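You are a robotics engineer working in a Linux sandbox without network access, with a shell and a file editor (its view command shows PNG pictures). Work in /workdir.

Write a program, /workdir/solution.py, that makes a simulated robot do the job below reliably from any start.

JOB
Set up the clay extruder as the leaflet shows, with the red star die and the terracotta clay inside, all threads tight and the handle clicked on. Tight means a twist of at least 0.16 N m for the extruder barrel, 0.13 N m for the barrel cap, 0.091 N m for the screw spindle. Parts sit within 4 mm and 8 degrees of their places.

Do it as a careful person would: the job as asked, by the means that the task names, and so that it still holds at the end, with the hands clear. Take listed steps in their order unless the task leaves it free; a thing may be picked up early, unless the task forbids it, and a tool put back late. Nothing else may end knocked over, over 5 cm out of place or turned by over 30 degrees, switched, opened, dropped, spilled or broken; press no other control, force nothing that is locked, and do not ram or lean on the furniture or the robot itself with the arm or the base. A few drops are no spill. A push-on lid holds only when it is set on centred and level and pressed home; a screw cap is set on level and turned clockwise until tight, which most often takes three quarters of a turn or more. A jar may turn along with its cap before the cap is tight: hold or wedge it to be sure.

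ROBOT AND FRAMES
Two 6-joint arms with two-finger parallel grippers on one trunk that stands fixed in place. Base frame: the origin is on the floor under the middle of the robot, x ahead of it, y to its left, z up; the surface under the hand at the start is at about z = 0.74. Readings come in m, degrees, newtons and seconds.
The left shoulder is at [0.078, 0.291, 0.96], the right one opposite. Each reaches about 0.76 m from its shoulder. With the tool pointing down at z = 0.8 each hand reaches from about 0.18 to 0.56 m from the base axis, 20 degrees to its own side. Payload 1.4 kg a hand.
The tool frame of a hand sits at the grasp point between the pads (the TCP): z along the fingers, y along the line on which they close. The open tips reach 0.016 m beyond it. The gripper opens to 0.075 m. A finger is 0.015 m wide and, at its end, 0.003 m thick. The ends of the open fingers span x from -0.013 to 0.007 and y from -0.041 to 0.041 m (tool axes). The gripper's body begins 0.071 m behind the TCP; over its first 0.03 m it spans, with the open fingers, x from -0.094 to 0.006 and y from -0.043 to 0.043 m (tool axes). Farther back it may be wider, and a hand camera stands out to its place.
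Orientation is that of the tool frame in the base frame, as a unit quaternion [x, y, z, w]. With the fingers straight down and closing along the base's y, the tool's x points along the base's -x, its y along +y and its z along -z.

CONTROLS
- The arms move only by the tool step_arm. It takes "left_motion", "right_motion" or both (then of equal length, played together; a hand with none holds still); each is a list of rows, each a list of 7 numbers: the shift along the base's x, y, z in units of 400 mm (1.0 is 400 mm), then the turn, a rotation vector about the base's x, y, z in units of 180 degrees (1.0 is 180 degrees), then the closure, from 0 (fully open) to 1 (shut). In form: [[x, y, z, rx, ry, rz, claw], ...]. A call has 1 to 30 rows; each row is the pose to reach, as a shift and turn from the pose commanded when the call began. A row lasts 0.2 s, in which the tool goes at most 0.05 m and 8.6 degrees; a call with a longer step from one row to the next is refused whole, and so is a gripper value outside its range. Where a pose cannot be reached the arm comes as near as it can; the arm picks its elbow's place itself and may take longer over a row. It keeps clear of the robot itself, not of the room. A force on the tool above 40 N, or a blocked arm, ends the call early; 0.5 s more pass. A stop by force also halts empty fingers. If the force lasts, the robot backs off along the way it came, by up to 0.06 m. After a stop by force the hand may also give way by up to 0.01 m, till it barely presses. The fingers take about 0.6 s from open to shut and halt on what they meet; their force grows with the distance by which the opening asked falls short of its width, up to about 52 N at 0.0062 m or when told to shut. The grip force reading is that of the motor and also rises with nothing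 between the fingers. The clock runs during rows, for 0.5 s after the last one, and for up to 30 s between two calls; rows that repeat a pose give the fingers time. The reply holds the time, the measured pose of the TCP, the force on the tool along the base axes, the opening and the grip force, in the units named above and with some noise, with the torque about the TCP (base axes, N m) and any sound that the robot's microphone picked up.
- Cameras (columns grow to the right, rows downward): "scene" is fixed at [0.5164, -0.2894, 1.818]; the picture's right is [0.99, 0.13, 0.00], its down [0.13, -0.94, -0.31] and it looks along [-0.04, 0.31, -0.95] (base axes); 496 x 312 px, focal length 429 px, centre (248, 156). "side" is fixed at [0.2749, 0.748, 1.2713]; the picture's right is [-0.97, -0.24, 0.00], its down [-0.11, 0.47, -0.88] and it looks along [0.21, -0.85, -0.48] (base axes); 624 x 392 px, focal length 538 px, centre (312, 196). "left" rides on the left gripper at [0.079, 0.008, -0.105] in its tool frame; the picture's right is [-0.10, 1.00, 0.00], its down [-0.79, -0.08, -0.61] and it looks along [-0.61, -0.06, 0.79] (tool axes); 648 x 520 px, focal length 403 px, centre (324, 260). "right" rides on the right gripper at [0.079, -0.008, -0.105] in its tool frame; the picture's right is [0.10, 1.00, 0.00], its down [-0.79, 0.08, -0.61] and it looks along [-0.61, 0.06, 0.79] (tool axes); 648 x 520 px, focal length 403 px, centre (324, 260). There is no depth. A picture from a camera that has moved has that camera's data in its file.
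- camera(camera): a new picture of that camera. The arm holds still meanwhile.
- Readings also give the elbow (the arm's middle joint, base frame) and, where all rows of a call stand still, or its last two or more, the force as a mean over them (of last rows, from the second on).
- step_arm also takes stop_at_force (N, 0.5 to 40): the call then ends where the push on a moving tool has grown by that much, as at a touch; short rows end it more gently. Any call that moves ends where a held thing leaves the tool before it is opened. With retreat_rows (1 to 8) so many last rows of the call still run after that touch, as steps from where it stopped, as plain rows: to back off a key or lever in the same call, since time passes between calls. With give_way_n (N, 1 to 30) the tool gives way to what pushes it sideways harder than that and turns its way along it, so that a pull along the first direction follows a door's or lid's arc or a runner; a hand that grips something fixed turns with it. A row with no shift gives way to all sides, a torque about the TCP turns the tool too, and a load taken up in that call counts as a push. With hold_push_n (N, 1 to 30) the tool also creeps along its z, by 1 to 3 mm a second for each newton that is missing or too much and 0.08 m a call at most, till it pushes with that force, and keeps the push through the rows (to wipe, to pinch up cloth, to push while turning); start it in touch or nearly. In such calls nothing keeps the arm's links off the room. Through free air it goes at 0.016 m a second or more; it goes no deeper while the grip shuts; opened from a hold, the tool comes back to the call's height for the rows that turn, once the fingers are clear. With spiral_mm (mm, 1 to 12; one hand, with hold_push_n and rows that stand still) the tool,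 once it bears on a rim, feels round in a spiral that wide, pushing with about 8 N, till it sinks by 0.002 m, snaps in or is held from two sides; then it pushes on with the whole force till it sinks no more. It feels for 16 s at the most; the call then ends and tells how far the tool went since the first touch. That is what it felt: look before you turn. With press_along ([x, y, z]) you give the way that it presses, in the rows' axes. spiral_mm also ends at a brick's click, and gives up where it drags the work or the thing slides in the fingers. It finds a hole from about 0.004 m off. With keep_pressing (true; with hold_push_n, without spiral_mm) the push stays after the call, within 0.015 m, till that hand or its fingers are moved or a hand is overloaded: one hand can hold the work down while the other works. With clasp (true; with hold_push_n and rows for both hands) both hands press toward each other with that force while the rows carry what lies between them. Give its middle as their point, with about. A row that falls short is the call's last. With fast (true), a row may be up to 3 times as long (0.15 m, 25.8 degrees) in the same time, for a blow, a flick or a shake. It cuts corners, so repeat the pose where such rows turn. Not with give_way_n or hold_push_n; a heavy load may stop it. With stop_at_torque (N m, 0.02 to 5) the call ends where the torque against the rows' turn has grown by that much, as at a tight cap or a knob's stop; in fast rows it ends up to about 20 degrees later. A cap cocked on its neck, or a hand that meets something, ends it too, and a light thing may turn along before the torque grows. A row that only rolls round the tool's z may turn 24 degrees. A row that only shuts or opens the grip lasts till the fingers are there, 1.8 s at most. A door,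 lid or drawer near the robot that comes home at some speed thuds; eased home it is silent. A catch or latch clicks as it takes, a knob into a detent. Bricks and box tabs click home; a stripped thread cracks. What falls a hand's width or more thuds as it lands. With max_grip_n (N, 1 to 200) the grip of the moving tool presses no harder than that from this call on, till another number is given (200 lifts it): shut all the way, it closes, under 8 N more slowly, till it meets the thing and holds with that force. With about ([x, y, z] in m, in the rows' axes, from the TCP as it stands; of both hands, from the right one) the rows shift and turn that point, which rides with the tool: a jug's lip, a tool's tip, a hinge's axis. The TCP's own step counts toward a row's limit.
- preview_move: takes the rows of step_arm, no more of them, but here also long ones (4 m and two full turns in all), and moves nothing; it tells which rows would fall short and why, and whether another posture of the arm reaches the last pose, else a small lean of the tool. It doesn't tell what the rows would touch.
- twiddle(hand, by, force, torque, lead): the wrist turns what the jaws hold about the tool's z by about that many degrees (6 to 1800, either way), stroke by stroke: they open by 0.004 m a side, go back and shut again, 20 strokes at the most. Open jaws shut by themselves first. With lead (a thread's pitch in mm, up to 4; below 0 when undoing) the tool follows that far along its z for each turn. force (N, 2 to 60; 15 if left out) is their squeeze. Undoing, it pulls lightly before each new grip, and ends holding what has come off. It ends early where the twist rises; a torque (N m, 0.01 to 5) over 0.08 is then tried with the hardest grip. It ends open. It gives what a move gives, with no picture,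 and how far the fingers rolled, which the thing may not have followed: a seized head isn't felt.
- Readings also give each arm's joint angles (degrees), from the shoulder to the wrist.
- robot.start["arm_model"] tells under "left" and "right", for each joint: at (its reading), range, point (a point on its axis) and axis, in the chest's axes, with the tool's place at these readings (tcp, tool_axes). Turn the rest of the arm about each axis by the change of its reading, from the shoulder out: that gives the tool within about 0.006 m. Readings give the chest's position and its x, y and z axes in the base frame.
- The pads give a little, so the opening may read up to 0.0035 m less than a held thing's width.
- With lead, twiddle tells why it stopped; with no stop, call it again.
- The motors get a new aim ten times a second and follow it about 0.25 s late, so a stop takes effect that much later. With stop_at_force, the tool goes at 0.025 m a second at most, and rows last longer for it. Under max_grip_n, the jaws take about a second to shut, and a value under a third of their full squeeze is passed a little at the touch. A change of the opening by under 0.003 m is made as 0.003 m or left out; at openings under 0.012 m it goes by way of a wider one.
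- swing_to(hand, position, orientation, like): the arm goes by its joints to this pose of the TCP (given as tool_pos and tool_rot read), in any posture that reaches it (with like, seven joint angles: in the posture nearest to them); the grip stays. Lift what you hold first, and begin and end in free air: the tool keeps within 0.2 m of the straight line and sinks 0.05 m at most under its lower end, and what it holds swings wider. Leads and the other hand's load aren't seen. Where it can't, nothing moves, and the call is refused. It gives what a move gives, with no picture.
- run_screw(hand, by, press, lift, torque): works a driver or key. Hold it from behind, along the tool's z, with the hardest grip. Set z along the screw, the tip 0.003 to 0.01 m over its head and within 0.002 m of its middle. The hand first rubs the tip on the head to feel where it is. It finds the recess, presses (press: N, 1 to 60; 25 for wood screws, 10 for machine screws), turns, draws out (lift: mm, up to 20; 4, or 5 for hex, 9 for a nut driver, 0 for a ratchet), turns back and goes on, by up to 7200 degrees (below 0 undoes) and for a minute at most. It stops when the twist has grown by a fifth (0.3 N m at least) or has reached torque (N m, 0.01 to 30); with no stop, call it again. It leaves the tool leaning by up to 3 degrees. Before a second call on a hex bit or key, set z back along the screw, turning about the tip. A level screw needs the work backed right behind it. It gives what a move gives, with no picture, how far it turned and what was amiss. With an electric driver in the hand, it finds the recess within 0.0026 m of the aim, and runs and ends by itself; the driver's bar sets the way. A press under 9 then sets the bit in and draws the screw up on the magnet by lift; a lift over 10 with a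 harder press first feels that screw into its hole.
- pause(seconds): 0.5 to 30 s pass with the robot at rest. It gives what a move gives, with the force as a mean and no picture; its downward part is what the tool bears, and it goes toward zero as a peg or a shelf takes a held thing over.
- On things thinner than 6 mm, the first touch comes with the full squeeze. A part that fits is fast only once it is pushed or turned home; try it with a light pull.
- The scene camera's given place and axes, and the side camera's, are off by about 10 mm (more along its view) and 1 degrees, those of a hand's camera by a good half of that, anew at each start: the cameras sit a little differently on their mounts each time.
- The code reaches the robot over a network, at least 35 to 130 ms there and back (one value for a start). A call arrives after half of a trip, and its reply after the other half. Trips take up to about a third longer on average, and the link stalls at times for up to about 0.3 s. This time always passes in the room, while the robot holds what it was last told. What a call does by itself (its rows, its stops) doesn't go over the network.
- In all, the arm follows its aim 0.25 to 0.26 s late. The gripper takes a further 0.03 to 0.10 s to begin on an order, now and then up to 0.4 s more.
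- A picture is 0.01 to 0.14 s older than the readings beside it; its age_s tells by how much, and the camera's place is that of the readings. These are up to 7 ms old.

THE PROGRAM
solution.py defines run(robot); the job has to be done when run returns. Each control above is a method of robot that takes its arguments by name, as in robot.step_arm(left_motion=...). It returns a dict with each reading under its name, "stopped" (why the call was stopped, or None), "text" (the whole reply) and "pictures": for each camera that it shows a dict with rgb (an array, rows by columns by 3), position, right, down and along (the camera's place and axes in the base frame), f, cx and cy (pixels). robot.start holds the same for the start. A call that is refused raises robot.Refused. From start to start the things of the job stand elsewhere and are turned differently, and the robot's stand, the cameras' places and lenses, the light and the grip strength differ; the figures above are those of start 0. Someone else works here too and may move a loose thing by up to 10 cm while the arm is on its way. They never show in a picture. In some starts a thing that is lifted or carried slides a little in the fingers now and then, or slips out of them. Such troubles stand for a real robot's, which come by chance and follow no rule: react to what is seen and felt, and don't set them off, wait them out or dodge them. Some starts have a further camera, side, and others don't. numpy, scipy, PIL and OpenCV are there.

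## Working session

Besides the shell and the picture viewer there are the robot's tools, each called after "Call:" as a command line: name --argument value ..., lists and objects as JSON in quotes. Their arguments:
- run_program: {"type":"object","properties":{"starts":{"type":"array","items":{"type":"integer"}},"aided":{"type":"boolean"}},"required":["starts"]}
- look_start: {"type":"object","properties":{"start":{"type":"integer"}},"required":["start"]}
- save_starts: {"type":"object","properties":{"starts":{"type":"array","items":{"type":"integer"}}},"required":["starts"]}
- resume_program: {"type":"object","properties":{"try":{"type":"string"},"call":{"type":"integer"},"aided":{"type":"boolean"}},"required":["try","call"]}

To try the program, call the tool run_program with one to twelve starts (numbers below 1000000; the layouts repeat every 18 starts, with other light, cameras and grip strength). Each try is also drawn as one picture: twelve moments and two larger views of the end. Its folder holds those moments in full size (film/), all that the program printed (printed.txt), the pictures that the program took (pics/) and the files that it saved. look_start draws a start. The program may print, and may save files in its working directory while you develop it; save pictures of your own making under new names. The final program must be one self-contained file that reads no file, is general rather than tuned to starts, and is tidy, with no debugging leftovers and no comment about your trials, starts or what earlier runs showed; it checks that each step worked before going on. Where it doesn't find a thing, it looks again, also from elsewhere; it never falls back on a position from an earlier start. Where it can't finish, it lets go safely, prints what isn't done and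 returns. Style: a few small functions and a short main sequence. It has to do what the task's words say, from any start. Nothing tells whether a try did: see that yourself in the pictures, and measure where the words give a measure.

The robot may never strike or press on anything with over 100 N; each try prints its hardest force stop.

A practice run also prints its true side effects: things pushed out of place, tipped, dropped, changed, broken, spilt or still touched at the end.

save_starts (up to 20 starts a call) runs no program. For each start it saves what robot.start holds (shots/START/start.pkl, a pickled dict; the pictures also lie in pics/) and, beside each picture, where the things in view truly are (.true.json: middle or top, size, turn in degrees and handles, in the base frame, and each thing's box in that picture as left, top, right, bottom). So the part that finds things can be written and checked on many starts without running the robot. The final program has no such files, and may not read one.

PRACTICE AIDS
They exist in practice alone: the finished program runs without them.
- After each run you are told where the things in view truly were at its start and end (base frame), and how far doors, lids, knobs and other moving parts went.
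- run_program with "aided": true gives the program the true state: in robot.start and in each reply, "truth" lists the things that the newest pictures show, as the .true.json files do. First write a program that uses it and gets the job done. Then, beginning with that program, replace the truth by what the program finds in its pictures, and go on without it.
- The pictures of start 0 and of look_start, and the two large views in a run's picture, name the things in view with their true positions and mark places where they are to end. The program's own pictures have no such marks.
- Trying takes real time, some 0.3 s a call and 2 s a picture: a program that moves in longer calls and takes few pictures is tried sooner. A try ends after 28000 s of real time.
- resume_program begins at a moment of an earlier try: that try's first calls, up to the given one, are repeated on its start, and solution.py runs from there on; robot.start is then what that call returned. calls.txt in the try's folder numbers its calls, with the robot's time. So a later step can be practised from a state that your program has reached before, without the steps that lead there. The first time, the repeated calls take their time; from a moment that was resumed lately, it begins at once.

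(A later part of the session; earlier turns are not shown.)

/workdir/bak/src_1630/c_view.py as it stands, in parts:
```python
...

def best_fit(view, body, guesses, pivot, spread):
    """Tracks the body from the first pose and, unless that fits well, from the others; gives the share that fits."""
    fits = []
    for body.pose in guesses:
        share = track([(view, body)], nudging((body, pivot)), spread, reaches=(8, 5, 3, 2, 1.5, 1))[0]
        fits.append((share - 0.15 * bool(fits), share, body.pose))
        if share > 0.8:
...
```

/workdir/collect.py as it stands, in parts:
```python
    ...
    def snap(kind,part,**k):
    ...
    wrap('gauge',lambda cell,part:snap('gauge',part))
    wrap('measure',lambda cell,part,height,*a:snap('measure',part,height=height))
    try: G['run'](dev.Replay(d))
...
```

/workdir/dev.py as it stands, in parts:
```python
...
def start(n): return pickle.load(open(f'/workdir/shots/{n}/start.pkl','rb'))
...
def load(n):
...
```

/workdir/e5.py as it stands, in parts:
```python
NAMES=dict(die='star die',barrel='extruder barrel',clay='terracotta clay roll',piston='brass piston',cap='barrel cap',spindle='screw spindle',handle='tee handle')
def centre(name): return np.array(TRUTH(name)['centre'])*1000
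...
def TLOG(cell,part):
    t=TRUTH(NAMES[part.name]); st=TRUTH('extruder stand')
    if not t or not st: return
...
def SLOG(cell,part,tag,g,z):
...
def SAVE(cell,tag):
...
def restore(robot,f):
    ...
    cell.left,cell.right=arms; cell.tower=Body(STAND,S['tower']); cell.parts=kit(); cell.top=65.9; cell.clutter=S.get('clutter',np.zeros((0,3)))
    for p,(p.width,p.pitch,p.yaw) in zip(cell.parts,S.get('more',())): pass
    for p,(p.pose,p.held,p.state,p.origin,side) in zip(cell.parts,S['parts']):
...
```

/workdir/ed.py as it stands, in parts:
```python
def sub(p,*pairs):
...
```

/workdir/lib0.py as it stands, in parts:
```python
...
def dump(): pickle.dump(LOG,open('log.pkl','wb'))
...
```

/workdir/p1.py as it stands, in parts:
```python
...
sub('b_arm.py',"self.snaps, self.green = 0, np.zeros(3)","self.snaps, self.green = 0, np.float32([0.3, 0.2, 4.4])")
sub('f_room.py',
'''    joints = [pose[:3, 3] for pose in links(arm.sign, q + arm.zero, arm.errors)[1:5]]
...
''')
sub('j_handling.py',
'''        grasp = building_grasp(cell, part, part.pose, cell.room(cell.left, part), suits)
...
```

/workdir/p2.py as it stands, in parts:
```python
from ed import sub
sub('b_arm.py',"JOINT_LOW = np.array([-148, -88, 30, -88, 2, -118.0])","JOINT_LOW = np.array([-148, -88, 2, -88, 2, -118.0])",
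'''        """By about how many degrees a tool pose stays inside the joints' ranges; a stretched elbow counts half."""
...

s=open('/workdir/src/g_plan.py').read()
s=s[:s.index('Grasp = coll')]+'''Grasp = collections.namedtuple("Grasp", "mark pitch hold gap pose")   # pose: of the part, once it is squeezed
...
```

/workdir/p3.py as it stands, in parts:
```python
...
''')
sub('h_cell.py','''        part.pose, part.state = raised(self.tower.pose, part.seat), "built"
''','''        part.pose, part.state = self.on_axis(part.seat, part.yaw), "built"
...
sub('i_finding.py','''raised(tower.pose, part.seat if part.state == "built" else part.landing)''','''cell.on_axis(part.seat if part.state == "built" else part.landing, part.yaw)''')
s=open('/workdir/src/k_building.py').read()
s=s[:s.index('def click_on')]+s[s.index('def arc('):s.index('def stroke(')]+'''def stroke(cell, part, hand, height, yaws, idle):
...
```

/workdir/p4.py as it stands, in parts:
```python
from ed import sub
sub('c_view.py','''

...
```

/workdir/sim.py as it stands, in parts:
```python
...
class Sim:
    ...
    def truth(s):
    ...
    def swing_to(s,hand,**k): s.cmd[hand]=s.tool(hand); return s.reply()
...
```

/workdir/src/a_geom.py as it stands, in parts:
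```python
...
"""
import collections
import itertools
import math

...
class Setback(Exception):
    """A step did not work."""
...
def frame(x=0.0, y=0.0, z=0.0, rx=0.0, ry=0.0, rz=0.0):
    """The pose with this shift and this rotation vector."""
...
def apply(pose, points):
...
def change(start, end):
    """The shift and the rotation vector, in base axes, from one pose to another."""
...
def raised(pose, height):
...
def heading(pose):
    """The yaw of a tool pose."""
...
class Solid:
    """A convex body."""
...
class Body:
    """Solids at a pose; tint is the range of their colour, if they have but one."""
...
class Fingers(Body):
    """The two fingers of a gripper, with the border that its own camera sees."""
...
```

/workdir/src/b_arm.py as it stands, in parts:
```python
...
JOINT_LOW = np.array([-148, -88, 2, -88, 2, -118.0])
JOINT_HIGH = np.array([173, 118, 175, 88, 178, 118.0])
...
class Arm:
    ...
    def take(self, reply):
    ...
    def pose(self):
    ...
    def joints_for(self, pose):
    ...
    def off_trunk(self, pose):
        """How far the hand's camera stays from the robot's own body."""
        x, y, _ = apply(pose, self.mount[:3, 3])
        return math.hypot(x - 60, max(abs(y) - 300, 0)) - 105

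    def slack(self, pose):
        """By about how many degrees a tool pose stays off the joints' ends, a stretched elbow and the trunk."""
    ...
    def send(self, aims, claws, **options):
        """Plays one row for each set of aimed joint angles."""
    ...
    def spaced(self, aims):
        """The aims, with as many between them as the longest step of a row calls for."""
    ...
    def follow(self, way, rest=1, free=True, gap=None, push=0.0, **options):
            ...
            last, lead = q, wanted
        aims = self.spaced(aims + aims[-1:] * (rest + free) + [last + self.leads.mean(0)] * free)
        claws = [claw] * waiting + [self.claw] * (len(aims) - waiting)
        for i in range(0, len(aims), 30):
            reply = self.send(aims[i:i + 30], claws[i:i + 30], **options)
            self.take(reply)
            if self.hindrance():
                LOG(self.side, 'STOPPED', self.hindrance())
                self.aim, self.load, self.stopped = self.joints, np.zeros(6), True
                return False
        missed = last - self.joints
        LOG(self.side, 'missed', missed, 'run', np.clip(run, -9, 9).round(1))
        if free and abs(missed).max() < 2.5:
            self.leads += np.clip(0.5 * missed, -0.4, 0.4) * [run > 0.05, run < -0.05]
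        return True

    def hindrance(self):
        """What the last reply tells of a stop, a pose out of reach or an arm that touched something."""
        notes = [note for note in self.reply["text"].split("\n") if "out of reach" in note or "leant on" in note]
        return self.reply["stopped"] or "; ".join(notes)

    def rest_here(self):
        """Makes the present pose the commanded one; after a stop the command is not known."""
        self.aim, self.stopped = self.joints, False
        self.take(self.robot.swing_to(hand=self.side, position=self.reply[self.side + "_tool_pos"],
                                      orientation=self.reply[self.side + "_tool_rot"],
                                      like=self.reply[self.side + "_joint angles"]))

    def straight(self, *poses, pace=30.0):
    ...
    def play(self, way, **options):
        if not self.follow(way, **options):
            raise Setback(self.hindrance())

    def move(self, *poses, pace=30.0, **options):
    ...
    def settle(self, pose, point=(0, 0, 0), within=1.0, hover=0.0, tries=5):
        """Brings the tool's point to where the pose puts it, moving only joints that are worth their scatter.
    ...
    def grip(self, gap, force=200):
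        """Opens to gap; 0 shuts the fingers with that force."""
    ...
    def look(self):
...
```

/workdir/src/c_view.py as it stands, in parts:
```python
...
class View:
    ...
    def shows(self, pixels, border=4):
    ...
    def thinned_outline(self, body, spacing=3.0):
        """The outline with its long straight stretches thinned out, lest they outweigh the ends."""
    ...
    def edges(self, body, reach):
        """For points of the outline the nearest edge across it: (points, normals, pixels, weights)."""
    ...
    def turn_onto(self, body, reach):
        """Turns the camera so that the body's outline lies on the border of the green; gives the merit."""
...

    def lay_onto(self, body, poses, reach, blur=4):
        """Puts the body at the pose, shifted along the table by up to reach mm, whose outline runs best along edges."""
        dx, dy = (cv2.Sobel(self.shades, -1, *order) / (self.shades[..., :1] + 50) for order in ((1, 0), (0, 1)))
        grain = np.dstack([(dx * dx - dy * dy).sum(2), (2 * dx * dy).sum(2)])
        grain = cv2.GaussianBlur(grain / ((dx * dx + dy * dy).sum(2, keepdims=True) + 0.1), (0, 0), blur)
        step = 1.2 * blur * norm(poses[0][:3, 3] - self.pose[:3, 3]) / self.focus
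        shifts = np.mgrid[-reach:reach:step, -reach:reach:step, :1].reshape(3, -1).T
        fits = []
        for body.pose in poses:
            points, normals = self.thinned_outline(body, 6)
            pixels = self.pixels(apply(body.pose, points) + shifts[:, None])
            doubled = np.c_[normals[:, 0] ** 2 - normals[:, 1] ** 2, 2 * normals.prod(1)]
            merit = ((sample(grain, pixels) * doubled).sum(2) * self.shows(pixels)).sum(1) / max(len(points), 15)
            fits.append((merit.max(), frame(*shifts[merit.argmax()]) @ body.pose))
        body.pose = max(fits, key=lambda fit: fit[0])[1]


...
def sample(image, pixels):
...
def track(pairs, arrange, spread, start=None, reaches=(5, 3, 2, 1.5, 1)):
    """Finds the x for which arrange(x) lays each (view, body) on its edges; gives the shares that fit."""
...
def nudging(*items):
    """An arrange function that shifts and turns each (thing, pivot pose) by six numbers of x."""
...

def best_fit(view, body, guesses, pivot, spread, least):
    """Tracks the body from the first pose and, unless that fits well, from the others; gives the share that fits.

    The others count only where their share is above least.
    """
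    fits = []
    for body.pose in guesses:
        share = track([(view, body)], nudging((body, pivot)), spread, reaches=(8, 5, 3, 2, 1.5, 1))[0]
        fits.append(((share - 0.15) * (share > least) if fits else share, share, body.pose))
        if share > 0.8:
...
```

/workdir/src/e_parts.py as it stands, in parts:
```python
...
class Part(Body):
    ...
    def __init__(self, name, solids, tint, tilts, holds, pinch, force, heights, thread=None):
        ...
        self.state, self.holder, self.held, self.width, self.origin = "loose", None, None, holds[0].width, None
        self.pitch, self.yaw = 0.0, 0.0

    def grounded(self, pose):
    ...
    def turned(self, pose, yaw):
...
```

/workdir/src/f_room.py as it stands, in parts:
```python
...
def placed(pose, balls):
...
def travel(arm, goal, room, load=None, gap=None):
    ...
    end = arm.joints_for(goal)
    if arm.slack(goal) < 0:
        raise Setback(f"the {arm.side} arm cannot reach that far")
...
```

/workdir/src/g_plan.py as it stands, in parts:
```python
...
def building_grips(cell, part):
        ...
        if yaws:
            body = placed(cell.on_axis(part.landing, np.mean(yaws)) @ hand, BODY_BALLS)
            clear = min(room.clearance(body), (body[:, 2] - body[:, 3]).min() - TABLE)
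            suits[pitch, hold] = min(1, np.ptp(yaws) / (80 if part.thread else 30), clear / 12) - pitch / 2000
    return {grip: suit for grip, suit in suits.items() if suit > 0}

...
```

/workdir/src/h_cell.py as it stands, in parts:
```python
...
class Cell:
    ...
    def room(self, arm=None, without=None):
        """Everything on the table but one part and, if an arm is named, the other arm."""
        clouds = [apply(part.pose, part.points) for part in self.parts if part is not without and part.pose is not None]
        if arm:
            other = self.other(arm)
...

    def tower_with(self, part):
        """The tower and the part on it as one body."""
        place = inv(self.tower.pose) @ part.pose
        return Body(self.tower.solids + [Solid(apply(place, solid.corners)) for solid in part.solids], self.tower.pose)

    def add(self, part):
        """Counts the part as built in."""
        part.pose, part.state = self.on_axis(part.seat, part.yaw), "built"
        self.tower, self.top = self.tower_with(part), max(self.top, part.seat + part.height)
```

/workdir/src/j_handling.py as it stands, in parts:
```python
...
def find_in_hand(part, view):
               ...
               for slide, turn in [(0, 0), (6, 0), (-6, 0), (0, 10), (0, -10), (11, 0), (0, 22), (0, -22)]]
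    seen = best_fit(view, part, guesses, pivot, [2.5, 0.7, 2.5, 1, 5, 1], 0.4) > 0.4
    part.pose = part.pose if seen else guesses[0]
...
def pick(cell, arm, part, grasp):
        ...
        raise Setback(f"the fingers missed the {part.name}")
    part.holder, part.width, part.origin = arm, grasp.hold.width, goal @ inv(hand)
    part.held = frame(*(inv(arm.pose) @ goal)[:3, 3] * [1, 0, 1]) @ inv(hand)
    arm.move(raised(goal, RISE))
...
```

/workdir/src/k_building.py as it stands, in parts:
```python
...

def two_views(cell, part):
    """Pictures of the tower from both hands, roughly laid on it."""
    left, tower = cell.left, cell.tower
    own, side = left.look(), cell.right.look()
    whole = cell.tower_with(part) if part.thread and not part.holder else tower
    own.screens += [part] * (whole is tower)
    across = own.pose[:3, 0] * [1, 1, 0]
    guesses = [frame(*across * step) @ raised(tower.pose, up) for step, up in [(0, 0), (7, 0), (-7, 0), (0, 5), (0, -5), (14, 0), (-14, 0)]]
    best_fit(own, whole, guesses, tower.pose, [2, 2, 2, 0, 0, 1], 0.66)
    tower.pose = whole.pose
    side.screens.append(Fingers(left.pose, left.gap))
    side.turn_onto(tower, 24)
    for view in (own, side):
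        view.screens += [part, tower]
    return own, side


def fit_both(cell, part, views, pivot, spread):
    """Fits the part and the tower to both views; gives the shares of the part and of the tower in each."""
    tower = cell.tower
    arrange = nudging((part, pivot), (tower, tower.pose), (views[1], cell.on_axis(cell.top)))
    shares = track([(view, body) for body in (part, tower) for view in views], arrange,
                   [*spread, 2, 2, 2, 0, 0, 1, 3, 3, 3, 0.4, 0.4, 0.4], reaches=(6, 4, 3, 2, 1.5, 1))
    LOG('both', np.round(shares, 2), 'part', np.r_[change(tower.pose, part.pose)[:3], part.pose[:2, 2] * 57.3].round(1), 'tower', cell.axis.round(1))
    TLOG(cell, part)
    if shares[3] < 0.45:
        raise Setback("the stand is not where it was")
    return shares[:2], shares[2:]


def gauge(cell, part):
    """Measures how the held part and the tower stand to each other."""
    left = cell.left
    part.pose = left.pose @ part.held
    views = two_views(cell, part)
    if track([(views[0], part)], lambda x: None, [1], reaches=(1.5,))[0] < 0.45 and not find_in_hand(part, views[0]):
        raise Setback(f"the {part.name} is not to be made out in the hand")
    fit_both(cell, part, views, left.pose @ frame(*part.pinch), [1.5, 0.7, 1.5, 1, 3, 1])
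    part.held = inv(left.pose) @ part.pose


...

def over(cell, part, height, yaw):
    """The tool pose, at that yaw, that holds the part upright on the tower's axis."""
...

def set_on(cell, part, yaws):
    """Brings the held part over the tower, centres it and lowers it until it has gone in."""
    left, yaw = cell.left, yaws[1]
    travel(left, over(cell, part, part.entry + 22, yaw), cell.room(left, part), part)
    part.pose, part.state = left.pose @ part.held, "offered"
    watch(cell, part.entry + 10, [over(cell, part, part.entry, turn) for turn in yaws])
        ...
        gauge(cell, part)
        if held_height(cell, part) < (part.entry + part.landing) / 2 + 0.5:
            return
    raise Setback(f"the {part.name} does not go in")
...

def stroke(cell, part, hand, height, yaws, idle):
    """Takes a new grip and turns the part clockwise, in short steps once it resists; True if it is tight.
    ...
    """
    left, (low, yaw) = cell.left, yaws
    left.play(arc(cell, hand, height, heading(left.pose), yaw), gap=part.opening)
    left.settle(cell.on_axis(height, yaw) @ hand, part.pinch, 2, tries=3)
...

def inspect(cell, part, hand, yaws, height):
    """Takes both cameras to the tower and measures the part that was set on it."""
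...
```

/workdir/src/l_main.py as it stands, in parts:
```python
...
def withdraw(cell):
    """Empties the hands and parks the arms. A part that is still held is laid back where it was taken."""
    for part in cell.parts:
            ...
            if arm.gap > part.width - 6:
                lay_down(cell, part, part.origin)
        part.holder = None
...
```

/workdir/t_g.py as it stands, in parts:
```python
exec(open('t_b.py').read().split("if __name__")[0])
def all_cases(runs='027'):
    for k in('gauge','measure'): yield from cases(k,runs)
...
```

```bash
cd /workdir; grep -n "SETBACK" runs/028_start121/lines.txt | head -3; n=$(grep -n "spindle is not in its place" runs/028_start121/lines.txt | head -1 | cut -d: -f1); sed -n "$((n-32)),$((n))p" runs/028_start121/lines.txt | grep -v missed | cut -c1-220
```

```text
534:[278] SETBACK the cap is not where it was
906:[469] SETBACK the spindle is not in its place
945:[495] SETBACK the spindle is not to be seen
[450]    TRUTH spindle [365.   7. 792.] -148.0 91 model [353.2  -6.8 795.6]
[450] CHECKPOINT spindle_held 450 t 982.7
[454]   fit tower [0.46, 0.35, 0.38, 0.44, 0.71, 0.38, 0.62] [ 7.  -0.4 -1.3 -0.   0.   0.1]
[454]   fit spindle [0.82] [ 4.3 -0.3  0.6  0.  -2.5 -0.1]
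[454] both [0.74 0.8  0.5  0.93] part [ -1.2   2.7 173.4  -2.3  -1.9] tower [510.3 135.6 739. ]
[454]    TRUTH spindle [ -1.5   2.  173.5] -120.0 3 stand [513. 150.] -90.0
[457]   fit tower [0.97] [-2.7 -0.7 -1.3 -0.  -0.  -0. ]
[457] both [0.77 1.   0.94 0.96] part [  1.8  -0.5 171.1   1.6  -0.2] tower [507.3 134.8 737.7]
[457]    TRUTH spindle [  2.5  -1.  170.5] -121.0 2 stand [513. 150.] -90.0
[457] settle [-1.11 -0.08 -0.34 -0.36 -1.14  0.05] 1.67
[458] settle [-0.    0.67  0.01  0.17 -0.87  0.03] 1.11
[458]   settled [  0.6  -1.1 170.    1.1   0.8  14.9]
[459]   sunk [ -0.1  -0.6 159.4   1.8   0.4  15.4] [-4.2, 2.0, 4.2]
[460]   landed [ -0.4  -2.2 158.   -0.4   0.3  14.9] [-0.3, -0.3, 6.3]
[462]   fit tower [0.37, 0.13, 0.4, 0.14, 0.53, 0.26, 0.35] [ 0.3 -0.8 -2.3 -0.  -0.  -0. ]
[462] both [0.87 0.87 0.49 0.93] part [ -1.5  -2.1 160.5   0.4   0.7] tower [507.6 134.  735. ]
[462]    TRUTH spindle [ -0.5   0.  160.5] -120.0 0 stand [513. 150.] -90.0
[463] first [ -1.    1.1 159.8  -0.1   0.6 -55.8] [-10.6, 1.8, 4.4] [-0.33, -0.07, 0.0]
[469]   fit tower [0.3, 0.57, 0.43, 0.48, 0.4, 0.22, 0.4] [-0.8  0.8  2.1 -0.  -0.  -0. ]
[469] both [0.49 0.57 0.8  0.92] part [ -0.5  -4.2 159.9   0.1   0.3] tower [506.6 138.8 739.1]
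[469]    TRUTH spindle [ -0.5   0.  159.5] 169.0 0 stand [513. 150.] -90.0
[469] SETBACK the spindle is not in its place
```

```bash
cd /workdir; cat t_b.py | head -40; python3 - <<'E'
import pickle
s=pickle.load(open('shots/0/start.pkl','rb')); m=s['arm_model']['left']; print(m)
E
sed -i "s/def all_cases(runs='027')/def all_cases(runs='02[78]')/" t_g.py; OMP_NUM_THREADS=1 python3 t_g.py 121:454 121:462 121:469
```

```text
"""find_below on the recorded cases"""
exec(open('dev.py').read())
import time
exec(open('e5.py').read())
class R: truth={}; n=0
REC=R(); LOUD=False
def cases(kind,runs='027'):
    for d in sorted(glob.glob(f'runs/{runs}*')):
        if not os.path.exists(d+'/cases.pkl'): continue
        log=pickle.load(open(d+'/log.pkl','rb'))
        for c in pickle.load(open(d+'/cases.pkl','rb')):
            if c['kind']==kind:
                REC.truth={}; cell=restore(Fake(None),c); yield d,log,c,cell,[p for p in cell.parts if p.name==c['name']][0]
if __name__=='__main__':
  for d,log,c,cell,p in cases('below'):
    if p.name not in sys.argv[1:]: continue
    a=getattr(cell,c['side']); pic=picture(d,log,c['n']+1); a.look=lambda:View(pic,a); p0=p.pose; LINES.clear(); t0=time.time()
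    try: find_below(a,p); ok='ok '
    except Setback: ok='BAD'
    print(d[-3:],c['n'],c['side'][0],ok,[l.split(p.name)[1].strip() for l in LINES if 'TRUTH' not in l],change(p0,p.pose)[[0,1,2,5]].round(1),f'{time.time()-t0:.1f}s')
{'at': [27.74, 9.85, 0.0, 97.32, 72.35, 90.81, 27.1], 'range': [[-148.0, 173.0], [-88.0, 118.0], [0.0, 0.0], [2.0, 175.0], [-88.0, 88.0], [2.0, 178.0], [-118.0, 118.0]], 'point': [[0.06, 0.3, -0.0409], [0.0777, 0.2907, 0.0], [0.0777, 0.2907, 0.0], [0.1177, 0.2697, 0.2601], [0.3405, 0.1525, 0.2451], [0.376, 0.1338, 0.1714], [0.3416, 0.1525, 0.1358]], 'axis': [[0.0, 0.0, -1.0], [0.4654, 0.8851, 0.0], [0.0, 0.0, 0.0], [0.4654, 0.8851, 0.0], [0.4654, 0.8851, 0.0], [0.8851, -0.4654, 0.0084], [-0.014, -0.0086, 0.9999]], 'slides': [False, False, False, False, False, False, False], 'tcp': [0.2994, 0.1541, 0.0042], 'tool_axes': [[-0.9998, 0.011, -0.0139], [0.0109, 0.9999, 0.0088], [0.014, 0.0086, -0.9999]]}
121 452 gauge spindle 82 188
121 460 gauge spindle 115 149
121 467 measure spindle 43 161
```

View /workdir/o.png

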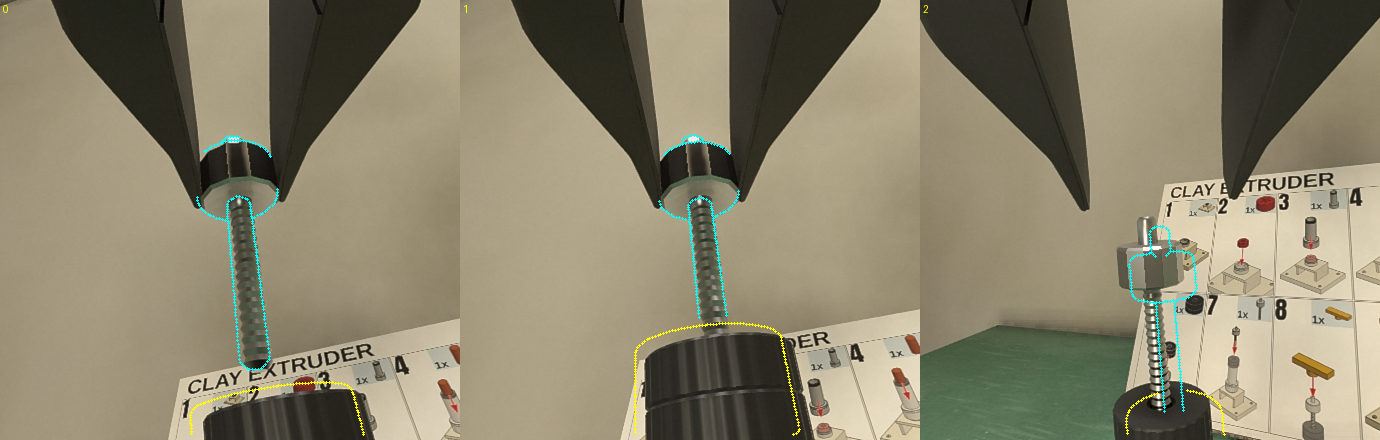

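```bash
cd /workdir; cat > t_g3.py <<'E'
"""gauge and measure on recorded cases against the truth: python3 t_g3.py runglob out [k/n]"""
exec(open("t_g.py").read().split("\nif __name__")[0])
k,n=map(int,(sys.argv[3] if len(sys.argv)>3 else '0/1').split('/')); res={}
for i,(d,log,c,cell,p) in enumerate(all_cases(sys.argv[1])):
    if i%n!=k: continue
    if p.name in('clay','piston') and c['kind']=='measure' and not os.environ.get('SINK'): continue
    hook(cell,d,log,c); LINES.clear(); t0=cell.tower.pose; REC.truth=dict(c['truth']); REC.truth.update({t['name']:t for k_ in(1,2) for t in log[c['n']+k_][2].get('truth') or []}); T=time.time()
    try: h=measure(cell,p,c['height']) if c['kind']=='measure' else gauge(cell,p) or 0
    except Setback as e: h=str(e)
    tr=centre(NAMES[p.name])-centre('extruder stand')+(2.5,0,33); est=apply(p.pose,(0,0,p.height/2))-cell.axis
    both=[l for l in LINES if 'both' in l]; sh=[float(x) for x in both[-1].split('both [')[1].split(']')[0].split()] if both else [0]*4
    res[d[-3:],c['n']+2]=dict(kind=c['kind'],name=p.name,h=h,err=est-tr,shares=sh,move=change(t0,cell.tower.pose)[:3],t=time.time()-T,fit=[l for l in LINES if 'fit tower' in l],on=norm(tr[:2])<30)
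pickle.dump(res,open(f'/tmp/g3_{sys.argv[2]}_{k}.pkl','wb'))
E
cat > t_g4.py <<'E'
import pickle,glob,sys,numpy as np
np.set_printoptions(precision=1,suppress=True,linewidth=200)
def load(t):
    R={}
    for f in glob.glob(f'/tmp/g3_{t}_*.pkl'): R.update(pickle.load(open(f,'rb')))
    return R
Rs=[load(t) for t in sys.argv[1:]]; keys=sorted(set.intersection(*[set(R) for R in Rs]))
bad=lambda r:r['on'] and (not isinstance(r['h'],(int,float)) or r['shares'][2]<0.6 or np.linalg.norm(r['err'][:2])>2.5 or abs(r['err'][2])>2.5)
for t,R in zip(sys.argv[1:],Rs): print(t,len(keys),'bad',sum(bad(R[k]) for k in keys),'own tower share',np.mean([R[k]['shares'][2] for k in keys]).round(3),'rms',np.sqrt(np.mean([R[k]['err']**2 for k in keys if R[k]['on']],0)).round(2).tolist(),'t',np.mean([R[k]['t'] for k in keys]).round(2))
for k in keys:
    if any(bad(R[k]) for R in Rs): print(*k,Rs[0][k]['kind'][:1],Rs[0][k]['name'][:3],' | '.join(f"{R[k]['shares']} err{R[k]['err']} mv{R[k]['move']} {'' if isinstance(R[k]['h'],(int,float)) else R[k]['h']}" for R in Rs))
E
cat /tmp/collect.out | grep 028_; (OMP_NUM_THREADS=1 timeout 560 python3 t_g3.py '028_start12[14]' old; python3 t_g4.py old)
```

```text
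028_start124 16 138
028_start121 56 615
028_start115 30 404
old 36 bad 5 own tower share 0.806 rms [0.83, 0.71, 1.77] t 1.96
121 454 g spi [0.77, 0.81, 0.54, 0.93] err[-1.3 -0.7 -0.1] mv[ 5.7 -0.4 -0.7] 
121 462 g spi [0.84, 1.0, 0.43, 0.91] err[-0.4 -1.7 -0.4] mv[-0.1 -0.8 -2.4] 
121 469 m spi [0.56, 0.6, 0.89, 0.91] err[ 0.4 -2.7  0.2] mv[-1.9  4.4  4.4] None
124 113 g bar [0.95, 0.43, 0.18, 0.72] err[ 2.  -0.8 -6.7] mv[-2.  -0.5 -0.4] 
124 116 g bar [0.98, 0.58, 0.2, 0.71] err[ 1.5 -2.  -7. ] mv[-0.3 -1.9  0.1] 
```

```bash
cd /workdir; cp -r src bak/src_1820; cat ed.py; python3 - <<'E'
from ed import sub
sub('c_view.py','''    def lay_onto(self, body, poses, reach, blur=4):
        """Puts the body at the pose, shifted along the table by up to reach mm, whose outline runs best along edges."""
        dx, dy = (cv2.Sobel(self.shades, -1, *order) / (self.shades[..., :1] + 50) for order in ((1, 0), (0, 1)))
        grain = np.dstack([(dx * dx - dy * dy).sum(2), (2 * dx * dy).sum(2)])
        grain = cv2.GaussianBlur(grain / ((dx * dx + dy * dy).sum(2, keepdims=True) + 0.1), (0, 0), blur)
        step = 1.2 * blur * norm(poses[0][:3, 3] - self.pose[:3, 3]) / self.focus
        shifts = np.mgrid[-reach:reach:step, -reach:reach:step, :1].reshape(3, -1).T
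        fits = []
        for body.pose in poses:
            points, normals = self.thinned_outline(body, 6)
            pixels = self.pixels(apply(body.pose, points) + shifts[:, None])
            doubled = np.c_[normals[:, 0] ** 2 - normals[:, 1] ** 2, 2 * normals.prod(1)]
            merit = ((sample(grain, pixels) * doubled).sum(2) * self.shows(pixels)).sum(1) / max(len(points), 15)
            fits.append((merit.max(), frame(*shifts[merit.argmax()]) @ body.pose))
        body.pose = max(fits, key=lambda fit: fit[0])[1]
''','''    def grain(self, blur):
        """The direction of the edges round each pixel, as a vector of twice their angle."""
        dx, dy = (cv2.Sobel(self.shades, -1, *order) / (self.shades[..., :1] + 50) for order in ((1, 0), (0, 1)))
        doubled = np.dstack([(dx * dx - dy * dy).sum(2), (2 * dx * dy).sum(2)])
        return cv2.GaussianBlur(doubled / ((dx * dx + dy * dy).sum(2, keepdims=True) + 0.1), (0, 0), blur)

    def with_grain(self, grain, body, shifts):
        """How well the body's outline runs along the grain after each of these shifts."""
        points, normals = self.thinned_outline(body, 6)
        if not len(points):
            return np.zeros(len(shifts))
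        pixels = self.pixels(apply(body.pose, points) + shifts[:, None])
        doubled = np.c_[normals[:, 0] ** 2 - normals[:, 1] ** 2, 2 * normals.prod(1)]
        return ((sample(grain, pixels) * doubled).sum(2) * self.shows(pixels)).sum(1) / max(len(points), 15)

    def lay_onto(self, body, poses, reach):
        """Puts the body at the pose, shifted along the table by up to reach mm, whose outline runs best along edges."""
        grain, step = self.grain(4), 4.8 * norm(poses[0][:3, 3] - self.pose[:3, 3]) / self.focus
        shifts = np.mgrid[-reach:reach:step, -reach:reach:step, :1].reshape(3, -1).T
        fits = []
        for body.pose in poses:
            merit = self.with_grain(grain, body, shifts)
            fits.append((merit.max(), frame(*shifts[merit.argmax()]) @ body.pose))
        body.pose = max(fits, key=lambda fit: fit[0])[1]
''')
s=open('src/k_building.py').read()
a=s.index('def two_views'); b=s.index('def over(')
s=s[:a]+'''def two_views(cell, part):
    """Pictures of the tower from both hands; the one from the side is roughly laid on it."""
    own, side = cell.left.look(), cell.right.look()
    side.screens.append(Fingers(cell.left.pose, cell.left.gap))
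    side.turn_onto(cell.tower, 24)
    for view in (own, side):
        view.screens += [part, cell.tower]
    return own, side


def likely_shifts(cell, part, own, side):
    """The likeliest shifts of the tower against the left hand, going by the edges in both views."""
    shifts, grain = np.mgrid[-14:15:2, -14:15:2, -10:11:2].reshape(3, -1).T, own.grain(3.5)
    merit = own.with_grain(grain, cell.tower, shifts) - (shifts**2).sum(1) / 1500
    if part.holder:
        merit += side.with_grain(side.grain(1.5), part, -shifts)
    elif not cell.swallows(part):
        merit += own.with_grain(grain, part, shifts)
    for _ in range(4):
        shift = shifts[merit.argmax()]
        merit[norm(shifts - shift, axis=1) < 5] = -9
        yield shift


def fit_both(cell, part, views, spread):
    """Fits the part and the tower to both views; gives the shares of the part that fit."""
    tower, side, fits = cell.tower, views[1], []
    before = part.pose, tower.pose, side.pose
    for shift in [np.zeros(3), *likely_shifts(cell, part, *views)]:
        part.pose, tower.pose, side.pose = frame(*shift * (not part.holder)) @ before[0], *(frame(*shift) @ before[1:])
        pivot = part.holder.pose @ frame(*part.pinch) if part.holder else part.pose
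        shares = track([(view, body) for body in (part, tower) for view in views],
                       nudging((part, pivot), (tower, tower.pose), (side, cell.on_axis(cell.top))),
                       [*spread, 2, 2, 2, 0, 0, 1, 3, 3, 3, 0.4, 0.4, 0.4], reaches=(6, 4, 3, 2, 1.5, 1))
        fits.append((sum(shares) - norm(change(before[1], tower.pose)) / 100, shares, part.pose, tower.pose))
        if min(shares[2 * (cell.swallows(part) and not part.holder):]) > 0.72:
            break
    _, shares, part.pose, tower.pose = max(fits, key=lambda fit: fit[0])
    LOG('  fit tower', [round(float(fit[0]), 2) for fit in fits], change(before[1], tower.pose)[:3].round(1))
    LOG('both', np.round(shares, 2), 'part', np.r_[change(tower.pose, part.pose)[:3], part.pose[:2, 2] * 57.3].round(1), 'tower', cell.axis.round(1))
    TLOG(cell, part)
    if shares[3] < 0.45:
        tower.pose = before[1]
        raise Setback("the stand is not where it was")
    return shares[:2]


def gauge(cell, part):
    """Measures how the held part and the tower stand to each other."""
    part.pose = cell.left.pose @ part.held
    views = two_views(cell, part)
    if track([(views[0], part)], lambda x: None, [1], reaches=(1.5,))[0] < 0.45 and not find_in_hand(part, views[0]):
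        raise Setback(f"the {part.name} is not to be made out in the hand")
    fit_both(cell, part, views, [1.5, 0.7, 1.5, 1, 3, 1])
    part.held = inv(cell.left.pose) @ part.pose


def measure(cell, part, height):
    """How high the released part stands upright on the tower; None if it is not seen there."""
    part.pose = cell.on_axis(height, part.yaw)
    shares = fit_both(cell, part, two_views(cell, part), [1, 1, 2, 1.5, 1.5, 0 if part.round else 6])
    offset = change(cell.on_axis(0, part.yaw), part.pose)
    part.yaw += offset[5]
    return offset[2] if max(shares) > 0.6 and norm(offset[:2]) < 3 and norm(offset[3:5]) < 6 else None


'''+s[b:]
open('src/k_building.py','w').write(s)
sub('h_cell.py','''    def tower_with(self, part):
        """The tower and the part on it as one body."""
        place = inv(self.tower.pose) @ part.pose
        return Body(self.tower.solids + [Solid(apply(place, solid.corners)) for solid in part.solids], self.tower.pose)

    def add(self, part):
        """Counts the part as built in."""
        part.pose, part.state = self.on_axis(part.seat, part.yaw), "built"
        self.tower, self.top = self.tower_with(part), max(self.top, part.seat + part.height)
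''','''    def swallows(self, part):
        """Whether the part sinks out of sight in the tower."""
        return part.seat + part.height < self.top

    def add(self, part):
        """Counts the part as built in."""
        part.pose, part.state = self.on_axis(part.seat, part.yaw), "built"
        self.tower.solids += [Solid(apply(inv(self.tower.pose) @ part.pose, solid.corners)) for solid in part.solids]
        self.top = max(self.top, part.seat + part.height)
''')
sub('c_view.py','''def best_fit(view, body, guesses, pivot, spread, least):
    """Tracks the body from the first pose and, unless that fits well, from the others; gives the share that fits.

    The others count only where their share is above least.
    """
''','''def best_fit(view, body, guesses, pivot, spread):
    """Tracks the body from the first pose and, unless that fits well, from the others; gives the share that fits."""
''','''((share - 0.15) * (share > least) if fits else share, share, body.pose)''','''(share - 0.15 * bool(fits), share, body.pose)''')
sub('j_handling.py',"[2.5, 0.7, 2.5, 1, 5, 1], 0.4) > 0.4","[2.5, 0.7, 2.5, 1, 5, 1]) > 0.4")
E
python3 build.py e5.py m8.py; head -12 dev.py;  (OMP_NUM_THREADS=1 timeout 560 python3 t_g3.py '028_start12[14]' new; python3 t_g4.py old new)
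```

```text
def sub(p,*pairs):
    p='/workdir/src/'+p if '/' not in p else p
    s=open(p).read()
    for a,b in zip(pairs[::2],pairs[1::2]):
        assert s.count(a)==1,(p,a,s.count(a)); s=s.replace(a,b)
    open(p,'w').write(s)
"""dev loader: execs the source modules into this namespace"""
import glob,pickle,sys,os
for _f in sorted(glob.glob('/workdir/src/[a-w]_*.py')): exec(compile(open(_f).read(),_f,'exec'))
from zoom import zoom
from mont import mont
np.set_printoptions(precision=2,suppress=True,linewidth=200)
class Fake:
    def __init__(s,start): s.start=start
def start(n): return pickle.load(open(f'/workdir/shots/{n}/start.pkl','rb'))
def overlay(v,bodies,k=3,pad=25,reach=1):
    pts=[];allp=[]
    for b in bodies:
old 36 bad 5 own tower share 0.806 rms [0.83, 0.71, 1.77] t 1.96
new 36 bad 0 own tower share 0.855 rms [0.75, 0.37, 0.69] t 1.32
121 454 g spi [0.77, 0.81, 0.54, 0.93] err[-1.3 -0.7 -0.1] mv[ 5.7 -0.4 -0.7]  | [0.84, 1.0, 0.86, 0.94] err[0.8 0.7 0.2] mv[ 2.7 -2.  -1.3] 
121 462 g spi [0.84, 1.0, 0.43, 0.91] err[-0.4 -1.7 -0.4] mv[-0.1 -0.8 -2.4]  | [0.83, 1.0, 0.94, 0.94] err[0.6 0.4 0.1] mv[-1.1 -2.8 -2.7] 
121 469 m spi [0.56, 0.6, 0.89, 0.91] err[ 0.4 -2.7  0.2] mv[-1.9  4.4  4.4] None | [0.86, 0.91, 1.0, 0.9] err[1.  0.2 1. ] mv[-3.4  3.7  5.2] 
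124 113 g bar [0.95, 0.43, 0.18, 0.72] err[ 2.  -0.8 -6.7] mv[-2.  -0.5 -0.4]  | [0.97, 0.66, 0.67, 0.81] err[ 1.1  0.3 -0.4] mv[-1.1 -1.6 -6.7] 
124 116 g bar [0.98, 0.58, 0.2, 0.71] err[ 1.5 -2.  -7. ] mv[-0.3 -1.9  0.1]  | [0.95, 0.87, 0.63, 0.7] err[ 0.7 -0.4  0.2] mv[ 0.5 -3.4 -7.1] 
```

```bash
cd /workdir; cat /tmp/collect.out | grep 028_; grep -h STOPPED runs/028_start1*/lines.txt | cut -c1-260 | sed 's/^\[[0-9]*\] //' | sort | uniq -c | sort -rn | head -14
```

```text
028_start124 16 138
028_start121 56 615
028_start115 30 404
028_start122 78 624
      4 left STOPPED left hand out of reach, approached as far as the arm can: row 1 (row 1: the arm would meet the robot's body; short by 0.007 m and 1.0 degrees)
      4 left STOPPED left hand out of reach, approached as far as the arm can: row 1 (row 1: the arm would meet the robot's body; short by 0.006 m and 1.0 degrees)
      2 left STOPPED left hand out of reach, approached as far as the arm can: row 1 (row 1: the arm would meet the robot's body; short by 0.008 m and 1.0 degrees)
      1 left STOPPED stopped in row 1 (left hand): the force on the tool passed its limit at 40 N (the readings are from after the stop); the commanded pose is now the measured one
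      1 left STOPPED left hand out of reach, approached as far as the arm can: row 7 (row 7: joint 4 at its end (1 is at the shoulder); short by 0.003 m and 1.0 degrees)
      1 left STOPPED left hand out of reach, approached as far as the arm can: row 6 (row 6: joint 4 at its end (1 is at the shoulder); short by 0.003 m and 2.0 degrees)
      1 left STOPPED left hand out of reach, approached as far as the arm can: row 4 (row 4: the arm would meet the robot's body; short by 0.003 m and 0.0 degrees)
      1 left STOPPED left hand out of reach, approached as far as the arm can: row 2 (row 2: the arm would meet the robot's body; short by 0.006 m and 0.0 degrees)
      1 left STOPPED left hand out of reach, approached as far as the arm can: row 2 (row 2: the arm would meet the robot's body; short by 0.005 m and 0.0 degrees)
```

```bash
cd /workdir; python3 - <<'E'
from ed import sub
sub('b_arm.py','''        """How far the hand's camera stays from the robot's own body."""
        x, y, _ = apply(pose, self.mount[:3, 3])
        return math.hypot(x - 60, max(abs(y) - 300, 0)) - 105
''','''        """How far the hand's camera and its back stay from the robot's own shoulders and plinth."""
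        camera, back = apply(pose, [self.mount[:3, 3], (-80, 0, -84)])
        plinth = [math.hypot(max(x - 187, 0), max(z - 865, 0)) - radius for (x, _, z), radius in ((camera, 12), (back, 47))]
        return min(*plinth, math.hypot(camera[0] - 60, max(abs(camera[1]) - 300, 0)) - 105)
''',
'''        aims = self.spaced(aims + aims[-1:] * (rest + free) + [last + self.leads.mean(0)] * free)
        claws = [claw] * waiting + [self.claw] * (len(aims) - waiting)
        for i in range(0, len(aims), 30):
            reply = self.send(aims[i:i + 30], claws[i:i + 30], **options)
            self.take(reply)
            if self.hindrance():
                LOG(self.side, 'STOPPED', self.hindrance())
                self.aim, self.load, self.stopped = self.joints, np.zeros(6), True
                return False
        missed = last - self.joints
        LOG(self.side, 'missed', missed, 'run', np.clip(run, -9, 9).round(1))
        if free and abs(missed).max() < 2.5:
            self.leads += np.clip(0.5 * missed, -0.4, 0.4) * [run > 0.05, run < -0.05]
        return True

    def hindrance(self):
        """What the last reply tells of a stop, a pose out of reach or an arm that touched something."""
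        notes = [note for note in self.reply["text"].split("\\n") if "out of reach" in note or "leant on" in note]
        return self.reply["stopped"] or "; ".join(notes)
''','''        aims += aims[-1:] * (rest + free) + [last + self.leads.mean(0)] * free
        aims = self.spaced(list(np.clip(aims, JOINT_LOW + 0.3, JOINT_HIGH - 0.3)))
        claws, short = [claw] * waiting + [self.claw] * (len(aims) - waiting), False
        for i in range(0, len(aims), 30):
            self.take(self.send(aims[i:i + 30], claws[i:i + 30], **options))
            short |= "out of reach" in self.reply["text"]
            if self.hindrance():
                break
        missed = last - self.joints
        LOG(self.side, 'missed', missed, 'run', np.clip(run, -9, 9).round(1))
        if short or self.hindrance():
            LOG(self.side, 'STOPPED', self.hindrance(), [l for l in self.reply['text'].split('\\n') if 'out of reach' in l])
            self.aim, self.load, self.stopped = self.joints, np.zeros(6), True
            return not self.hindrance() and abs(missed).max() < 4
        if free and abs(missed).max() < 2.5:
            self.leads += np.clip(0.5 * missed, -0.4, 0.4) * [run > 0.05, run < -0.05]
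        return True

    def hindrance(self):
        """What the last reply tells of a stop or of an arm that touched something."""
        return self.reply["stopped"] or "; ".join(note for note in self.reply["text"].split("\\n") if "leant on" in note)
''',
'''raise Setback(self.hindrance())''','''raise Setback(self.hindrance() or f"the {self.side} arm fell short")''')
sub('g_plan.py','''            body = placed(cell.on_axis(part.landing, np.mean(yaws)) @ hand, BODY_BALLS)
''','''            tool = cell.on_axis(part.landing, np.mean(yaws)) @ hand
            body = placed(tool, BODY_BALLS)
''','''            suits[pitch, hold] = min(1, np.ptp(yaws) / (80 if part.thread else 30), clear / 12) - pitch / 2000
''','''            ample = min(1, np.ptp(yaws) / (80 if part.thread else 30), clear / 12, cell.left.slack(tool) / 11)
            suits[pitch, hold] = ample - pitch / 2000 - max(pitch - 60, 0) / 250
''')
E
grep -n "state" src/*.py e5.py
```

```text
src/e_parts.py:30:        self.state, self.holder, self.held, self.width, self.origin = "loose", None, None, holds[0].width, None
src/h_cell.py:36:        part.pose, part.state = self.on_axis(part.seat, part.yaw), "built"
src/i_finding.py:121:        if part.state in ("loose", "offered"):
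src/i_finding.py:123:            part.state = part.state if part.pose is None else "loose"
src/i_finding.py:124:        if part.state != "loose":
src/i_finding.py:125:            part.pose = cell.on_axis(part.seat if part.state == "built" else part.landing, part.yaw)
src/j_handling.py:77:    part.pose, part.holder, part.state = pose, None, "loose"
src/k_building.py:103:    part.pose, part.state = left.pose @ part.held, "offered"
src/k_building.py:167:    part.state = "loose"
src/k_building.py:175:    height = inspect(cell, part, hand, yaws, (part.landing + part.seat) / 2 if part.state == "turned" else part.landing)
src/k_building.py:178:    part.state = "turned"
src/k_building.py:222:    if part.state == "loose":
src/k_building.py:230:        part.state = "set on"
src/l_main.py:7:        if arm and part.state in ("loose", "offered"):
src/l_main.py:50:    undone = [part.name for part in cell.parts if part.state != "built"]
e5.py:19:    S=dict(arms=[{k:v for k,v in a.__dict__.items() if k not in('robot',)} for a in (cell.left,cell.right)],parts=[(p.pose,p.held,p.state,p.origin,p.holder and p.holder.side) for p in cell.parts],more=[(p.width,p.pitch,p.yaw) for p in cell.parts],tower=cell.tower.pose,clutter=cell.clutter,truth=REC.truth,n=REC.n)
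e5.py:28:    for p,(p.pose,p.held,p.state,p.origin,side) in zip(cell.parts,S['parts']):
e5.py:30:        if p.state=='built': cell.add(p)
```

```bash
cd /workdir; python3 - <<'E'
from ed import sub
sub('a_geom.py','import collections\n','import collections\nimport contextlib\n')
sub('b_arm.py','''        self.take(self.robot.swing_to(hand=self.side, position=self.reply[self.side + "_tool_pos"],
                                      orientation=self.reply[self.side + "_tool_rot"],
                                      like=self.reply[self.side + "_joint angles"]))
''','''        with contextlib.suppress(self.robot.Refused):
            self.take(self.robot.swing_to(hand=self.side, position=self.reply[self.side + "_tool_pos"],
                                          orientation=self.reply[self.side + "_tool_rot"],
                                          like=self.reply[self.side + "_joint angles"]))
''')
sub('e_parts.py','''        self.pitch, self.yaw = 0.0, 0.0
''','''        self.pitch, self.yaw, self.level = 0.0, 0.0, self.landing
''')
sub('f_room.py','if arm.slack(goal) < 0:','if arm.slack(goal) < -1:')
sub('h_cell.py','''        clouds = [apply(part.pose, part.points) for part in self.parts if part is not without and part.pose is not None]
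''','''        others = [part for part in self.parts if part is not without]
        clouds = [apply(part.pose, part.points) for part in others if part.pose is not None]
        clouds += [apply(self.on_axis(part.level, part.yaw), part.points) for part in others if part.state == "offered"]
''')
sub('i_finding.py','''        if part.state in ("loose", "offered"):
            part.pose = find_part(views, part, known)
            part.state = part.state if part.pose is None else "loose"
        if part.state != "loose":
            part.pose = cell.on_axis(part.seat if part.state == "built" else part.landing, part.yaw)
''','''        part.pose = cell.on_axis(part.seat, part.yaw) if part.state == "built" else find_part(views, part, known)
''')
sub('j_handling.py','''    part.holder, part.width, part.origin = arm, grasp.hold.width, goal @ inv(hand)
''','''    part.state, part.holder, part.width, part.origin = "loose", arm, grasp.hold.width, goal
''')
s=open('src/k_building.py').read()
a=s.index('def inspect')
s=s[:a]+'''def put_on(cell, part):
    """Fetches the part and leaves it on the tower."""
    part.pitch = fetch(cell, part)
    yaws = turning_range(cell.left, cell.axis, part.grasp(part.pitch), part.travel, 70 if part.thread else 0)
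    part.yaw, part.level, cell.left.snaps = yaws[1], part.landing, 0
    SAVE(cell, part.name + '_held')
    set_on(cell, part, yaws)
    if part.thread:
        start_thread(cell, part, yaws)
    let_go(cell.left, part)


def working_grasp(cell, part):
    """The grasp with which the part is made fast on the tower, and the yaws between which it is turned."""
    if not part.thread:
        return part.grasp(part.pitch), [part.yaw] * 2
    hand = part.grasp(part.thread.pitch, part.thread.hold)
    return hand, turning_range(cell.left, cell.axis, hand, (part.seat, part.landing), 100)


def inspect(cell, part):
    """Takes both cameras to the tower; True if the part is on it or, for clay and piston, has sunk into it."""
    hand, yaws = working_grasp(cell, part)
    poses = [cell.on_axis(part.landing, yaw) @ hand for yaw in yaws]
    travel(cell.left, raised(poses[1] @ frame(z=-35), 20), cell.room(cell.left), gap=part.opening)
    watch(cell, part.entry + 10, poses)
    return measure(cell, part) != cell.swallows(part)


def screw_down(cell, part):
    """Turns the part that stands on the tower until it is tight and home."""
    left, idle = cell.left, [0.15]
    hand, yaws = working_grasp(cell, part)
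    left.move(cell.on_axis(part.level, yaws[1]) @ hand)
    for count in range(1, 40):
        if stroke(cell, part, hand, yaws, idle):
            let_go(left, part)
            if not measure(cell, part) or part.level > part.seat + 2:
                raise Setback(f"the {part.name} binds before it is home")
            return
        part.level = max(part.seat, part.level - np.ptp(yaws) / 360 * part.thread.lead)
        if count % 4 == 0:
            measure(cell, part)
    raise Setback(f"the {part.name} does not get tight")


def click_on(cell, part):
    """Presses the part that rests on the tower down, ever harder, until it is heard to snap."""
    left, hand = cell.left, part.grasp(part.pitch)
    if not left.snaps:
        left.move(cell.on_axis(part.level, part.yaw) @ hand)
        left.settle(cell.on_axis(part.level, part.yaw) @ hand, part.pinch, 1.5, tries=4)
        left.grip(0)
        for push in range(8, 37, 4):
            left.play([left.joints_for(cell.on_axis(part.seat, part.yaw) @ hand)], free=False, push=push)
            SLOG(cell, part, f'  press {push}', hand, part.seat)
            if left.snaps:
                break
        let_go(left, part)
    if not (left.snaps and measure(cell, part)):
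        raise Setback(f"the {part.name} is not clicked on")


def build_in(cell, part):
    """Builds the part in. One that was offered to the tower before is first looked for there."""
    lying, sinks = part.pose, cell.swallows(part)
    if not (part.state == "offered" and (lying is None or not sinks) and inspect(cell, part)):
        if lying is None:
            raise Setback(f"the {part.name} is not to be seen")
        part.pose = lying
        put_on(cell, part)
        if not inspect(cell, part):
            raise Setback(f"the {part.name} is not in its place")
    if part.thread:
        screw_down(cell, part)
    elif part.name == "handle":
        click_on(cell, part)
    if not sinks and part.level > part.seat + 2.5:
        raise Setback(f"the {part.name} is not home")
    cell.add(part)
    SAVE(cell, part.name)


'''
open('src/k_building.py','w').write(s)
sub('k_building.py','''def measure(cell, part, height):
    """How high the released part stands upright on the tower; None if it is not seen there."""
    part.pose = cell.on_axis(height, part.yaw)
''','''def measure(cell, part):
    """Whether the released part is seen upright on the tower; if so, its level is noted."""
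    part.pose = cell.on_axis(part.level, part.yaw)
''','''    part.yaw += offset[5]
    return offset[2] if max(shares) > 0.6 and norm(offset[:2]) < 3 and norm(offset[3:5]) < 6 else None
''','''    lowest = part.landing - 5 if cell.swallows(part) else part.seat - 4
    seen = max(shares) > 0.6 and norm(offset[:2]) < 3 and norm(offset[3:5]) < 6 and offset[2] > lowest
    if seen:
        part.level, part.yaw = offset[2], part.yaw + offset[5]
    return bool(seen)
''','''def stroke(cell, part, hand, height, yaws, idle):''','''def stroke(cell, part, hand, yaws, idle):''',
'''    left, (low, yaw) = cell.left, yaws
''','''    left, height, (low, yaw) = cell.left, part.level, yaws
''',
'''def set_on(cell, part, yaws):''','''def gone_in(cell, part):
    return part.state == "offered" and held_height(cell, part) < (part.entry + part.landing) / 2 + 0.5


def set_on(cell, part, yaws):''',
'''        if held_height(cell, part) < (part.entry + part.landing) / 2 + 0.5:
''','''        if gone_in(cell, part):
''','''    travel(left, over(cell, part, part.entry + 22, yaw), cell.room(left, part), part)
''','''    travel(left, over(cell, part, part.entry + 22, yaw), cell.room(left, part), part)
''')
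sub('l_main.py','''A part that is still held is laid back where it was taken.''','''A held part that has not gone in is laid back where it was taken.''',
'''if arm and part.state in ("loose", "offered"):''','''if arm and not gone_in(cell, part):''',
'''lay_down(cell, part, part.origin)''','''lay_down(cell, part, part.grounded(part.origin @ part.held))''')
sub('./e5.py',"more=[(p.width,p.pitch,p.yaw) for p in cell.parts]","more=[(p.width,p.pitch,p.yaw,p.level) for p in cell.parts]",
"    for p,(p.width,p.pitch,p.yaw) in zip(cell.parts,S.get('more',())): pass","    for p,(p.width,p.pitch,p.yaw,*z) in zip(cell.parts,S.get('more',())): p.level=z[0] if z else p.level")
sub('./collect.py',"lambda cell,part,height,*a:snap('measure',part,height=height)","lambda cell,part,*a:snap('measure',part,height=a[0] if a else part.level,yaw=part.yaw)")
sub('./t_g3.py',"try: h=measure(cell,p,c['height']) if c['kind']=='measure' else gauge(cell,p) or 0","p.level=c.get('height',0); p.yaw=c.get('yaw',heading(cell.left.pose))\n    try: h=(p.level if measure(cell,p) else None) if c['kind']=='measure' else gauge(cell,p) or 0")
E
python3 build.py e5.py m8.py; sed -n '/^def set_on/,/^def arc/p' src/k_building.py; cat /tmp/collect.out | grep 028_
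```

```text
def set_on(cell, part, yaws):
    """Brings the held part over the tower, centres it and lowers it until it has gone in."""
    left, yaw = cell.left, yaws[1]
    travel(left, over(cell, part, part.entry + 22, yaw), cell.room(left, part), part)
    part.pose, part.state = left.pose @ part.held, "offered"
    watch(cell, part.entry + 10, [over(cell, part, part.entry, turn) for turn in yaws])
    gauge(cell, part)
    for _ in range(4):
        left.move(over(cell, part, part.entry + 8, yaw))
        gauge(cell, part)
        left.settle(over(cell, part, part.entry, yaw), part.held[:3, 3], 1, 6)
        LOG('  settled', REL(cell, part))
        left.sink(held_height(cell, part) - max(part.landing - 2, part.entry - 7), free=False)
        LOG('  sunk', REL(cell, part), left.reply['left_force'])
        left.move(over(cell, part, part.landing, yaw), pace=4, free=False, push=2)
        LOG('  landed', REL(cell, part), left.reply['left_force'])
        gauge(cell, part)
        if gone_in(cell, part):
            return
    raise Setback(f"the {part.name} does not go in")


def arc(cell, hand, height, start, end):
028_start124 16 138
028_start121 56 615
028_start115 30 404
028_start122 78 624
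```

```bash
cd /workdir; export OMP_NUM_THREADS=1; timeout 570 python3 sim.py 3 2>&1 | tail -5
```

```text
Setback: the spindle is not to be made out in the hand
Setback: the spindle is not to be made out in the hand
Setback: the spindle is not to be made out in the hand
Not built in: spindle, handle
layout 3 calls 510 pics 200 sim 1221 real 353 [('die', 0, 0, 62), ('bar', 0, 0, 57), ('cla', 0, 0, 75), ('pis', 0, 0, 125), ('cap', 0, 0, 142), ('spi', 53, 186, 13), ('han', -115, -217, 0)]
```

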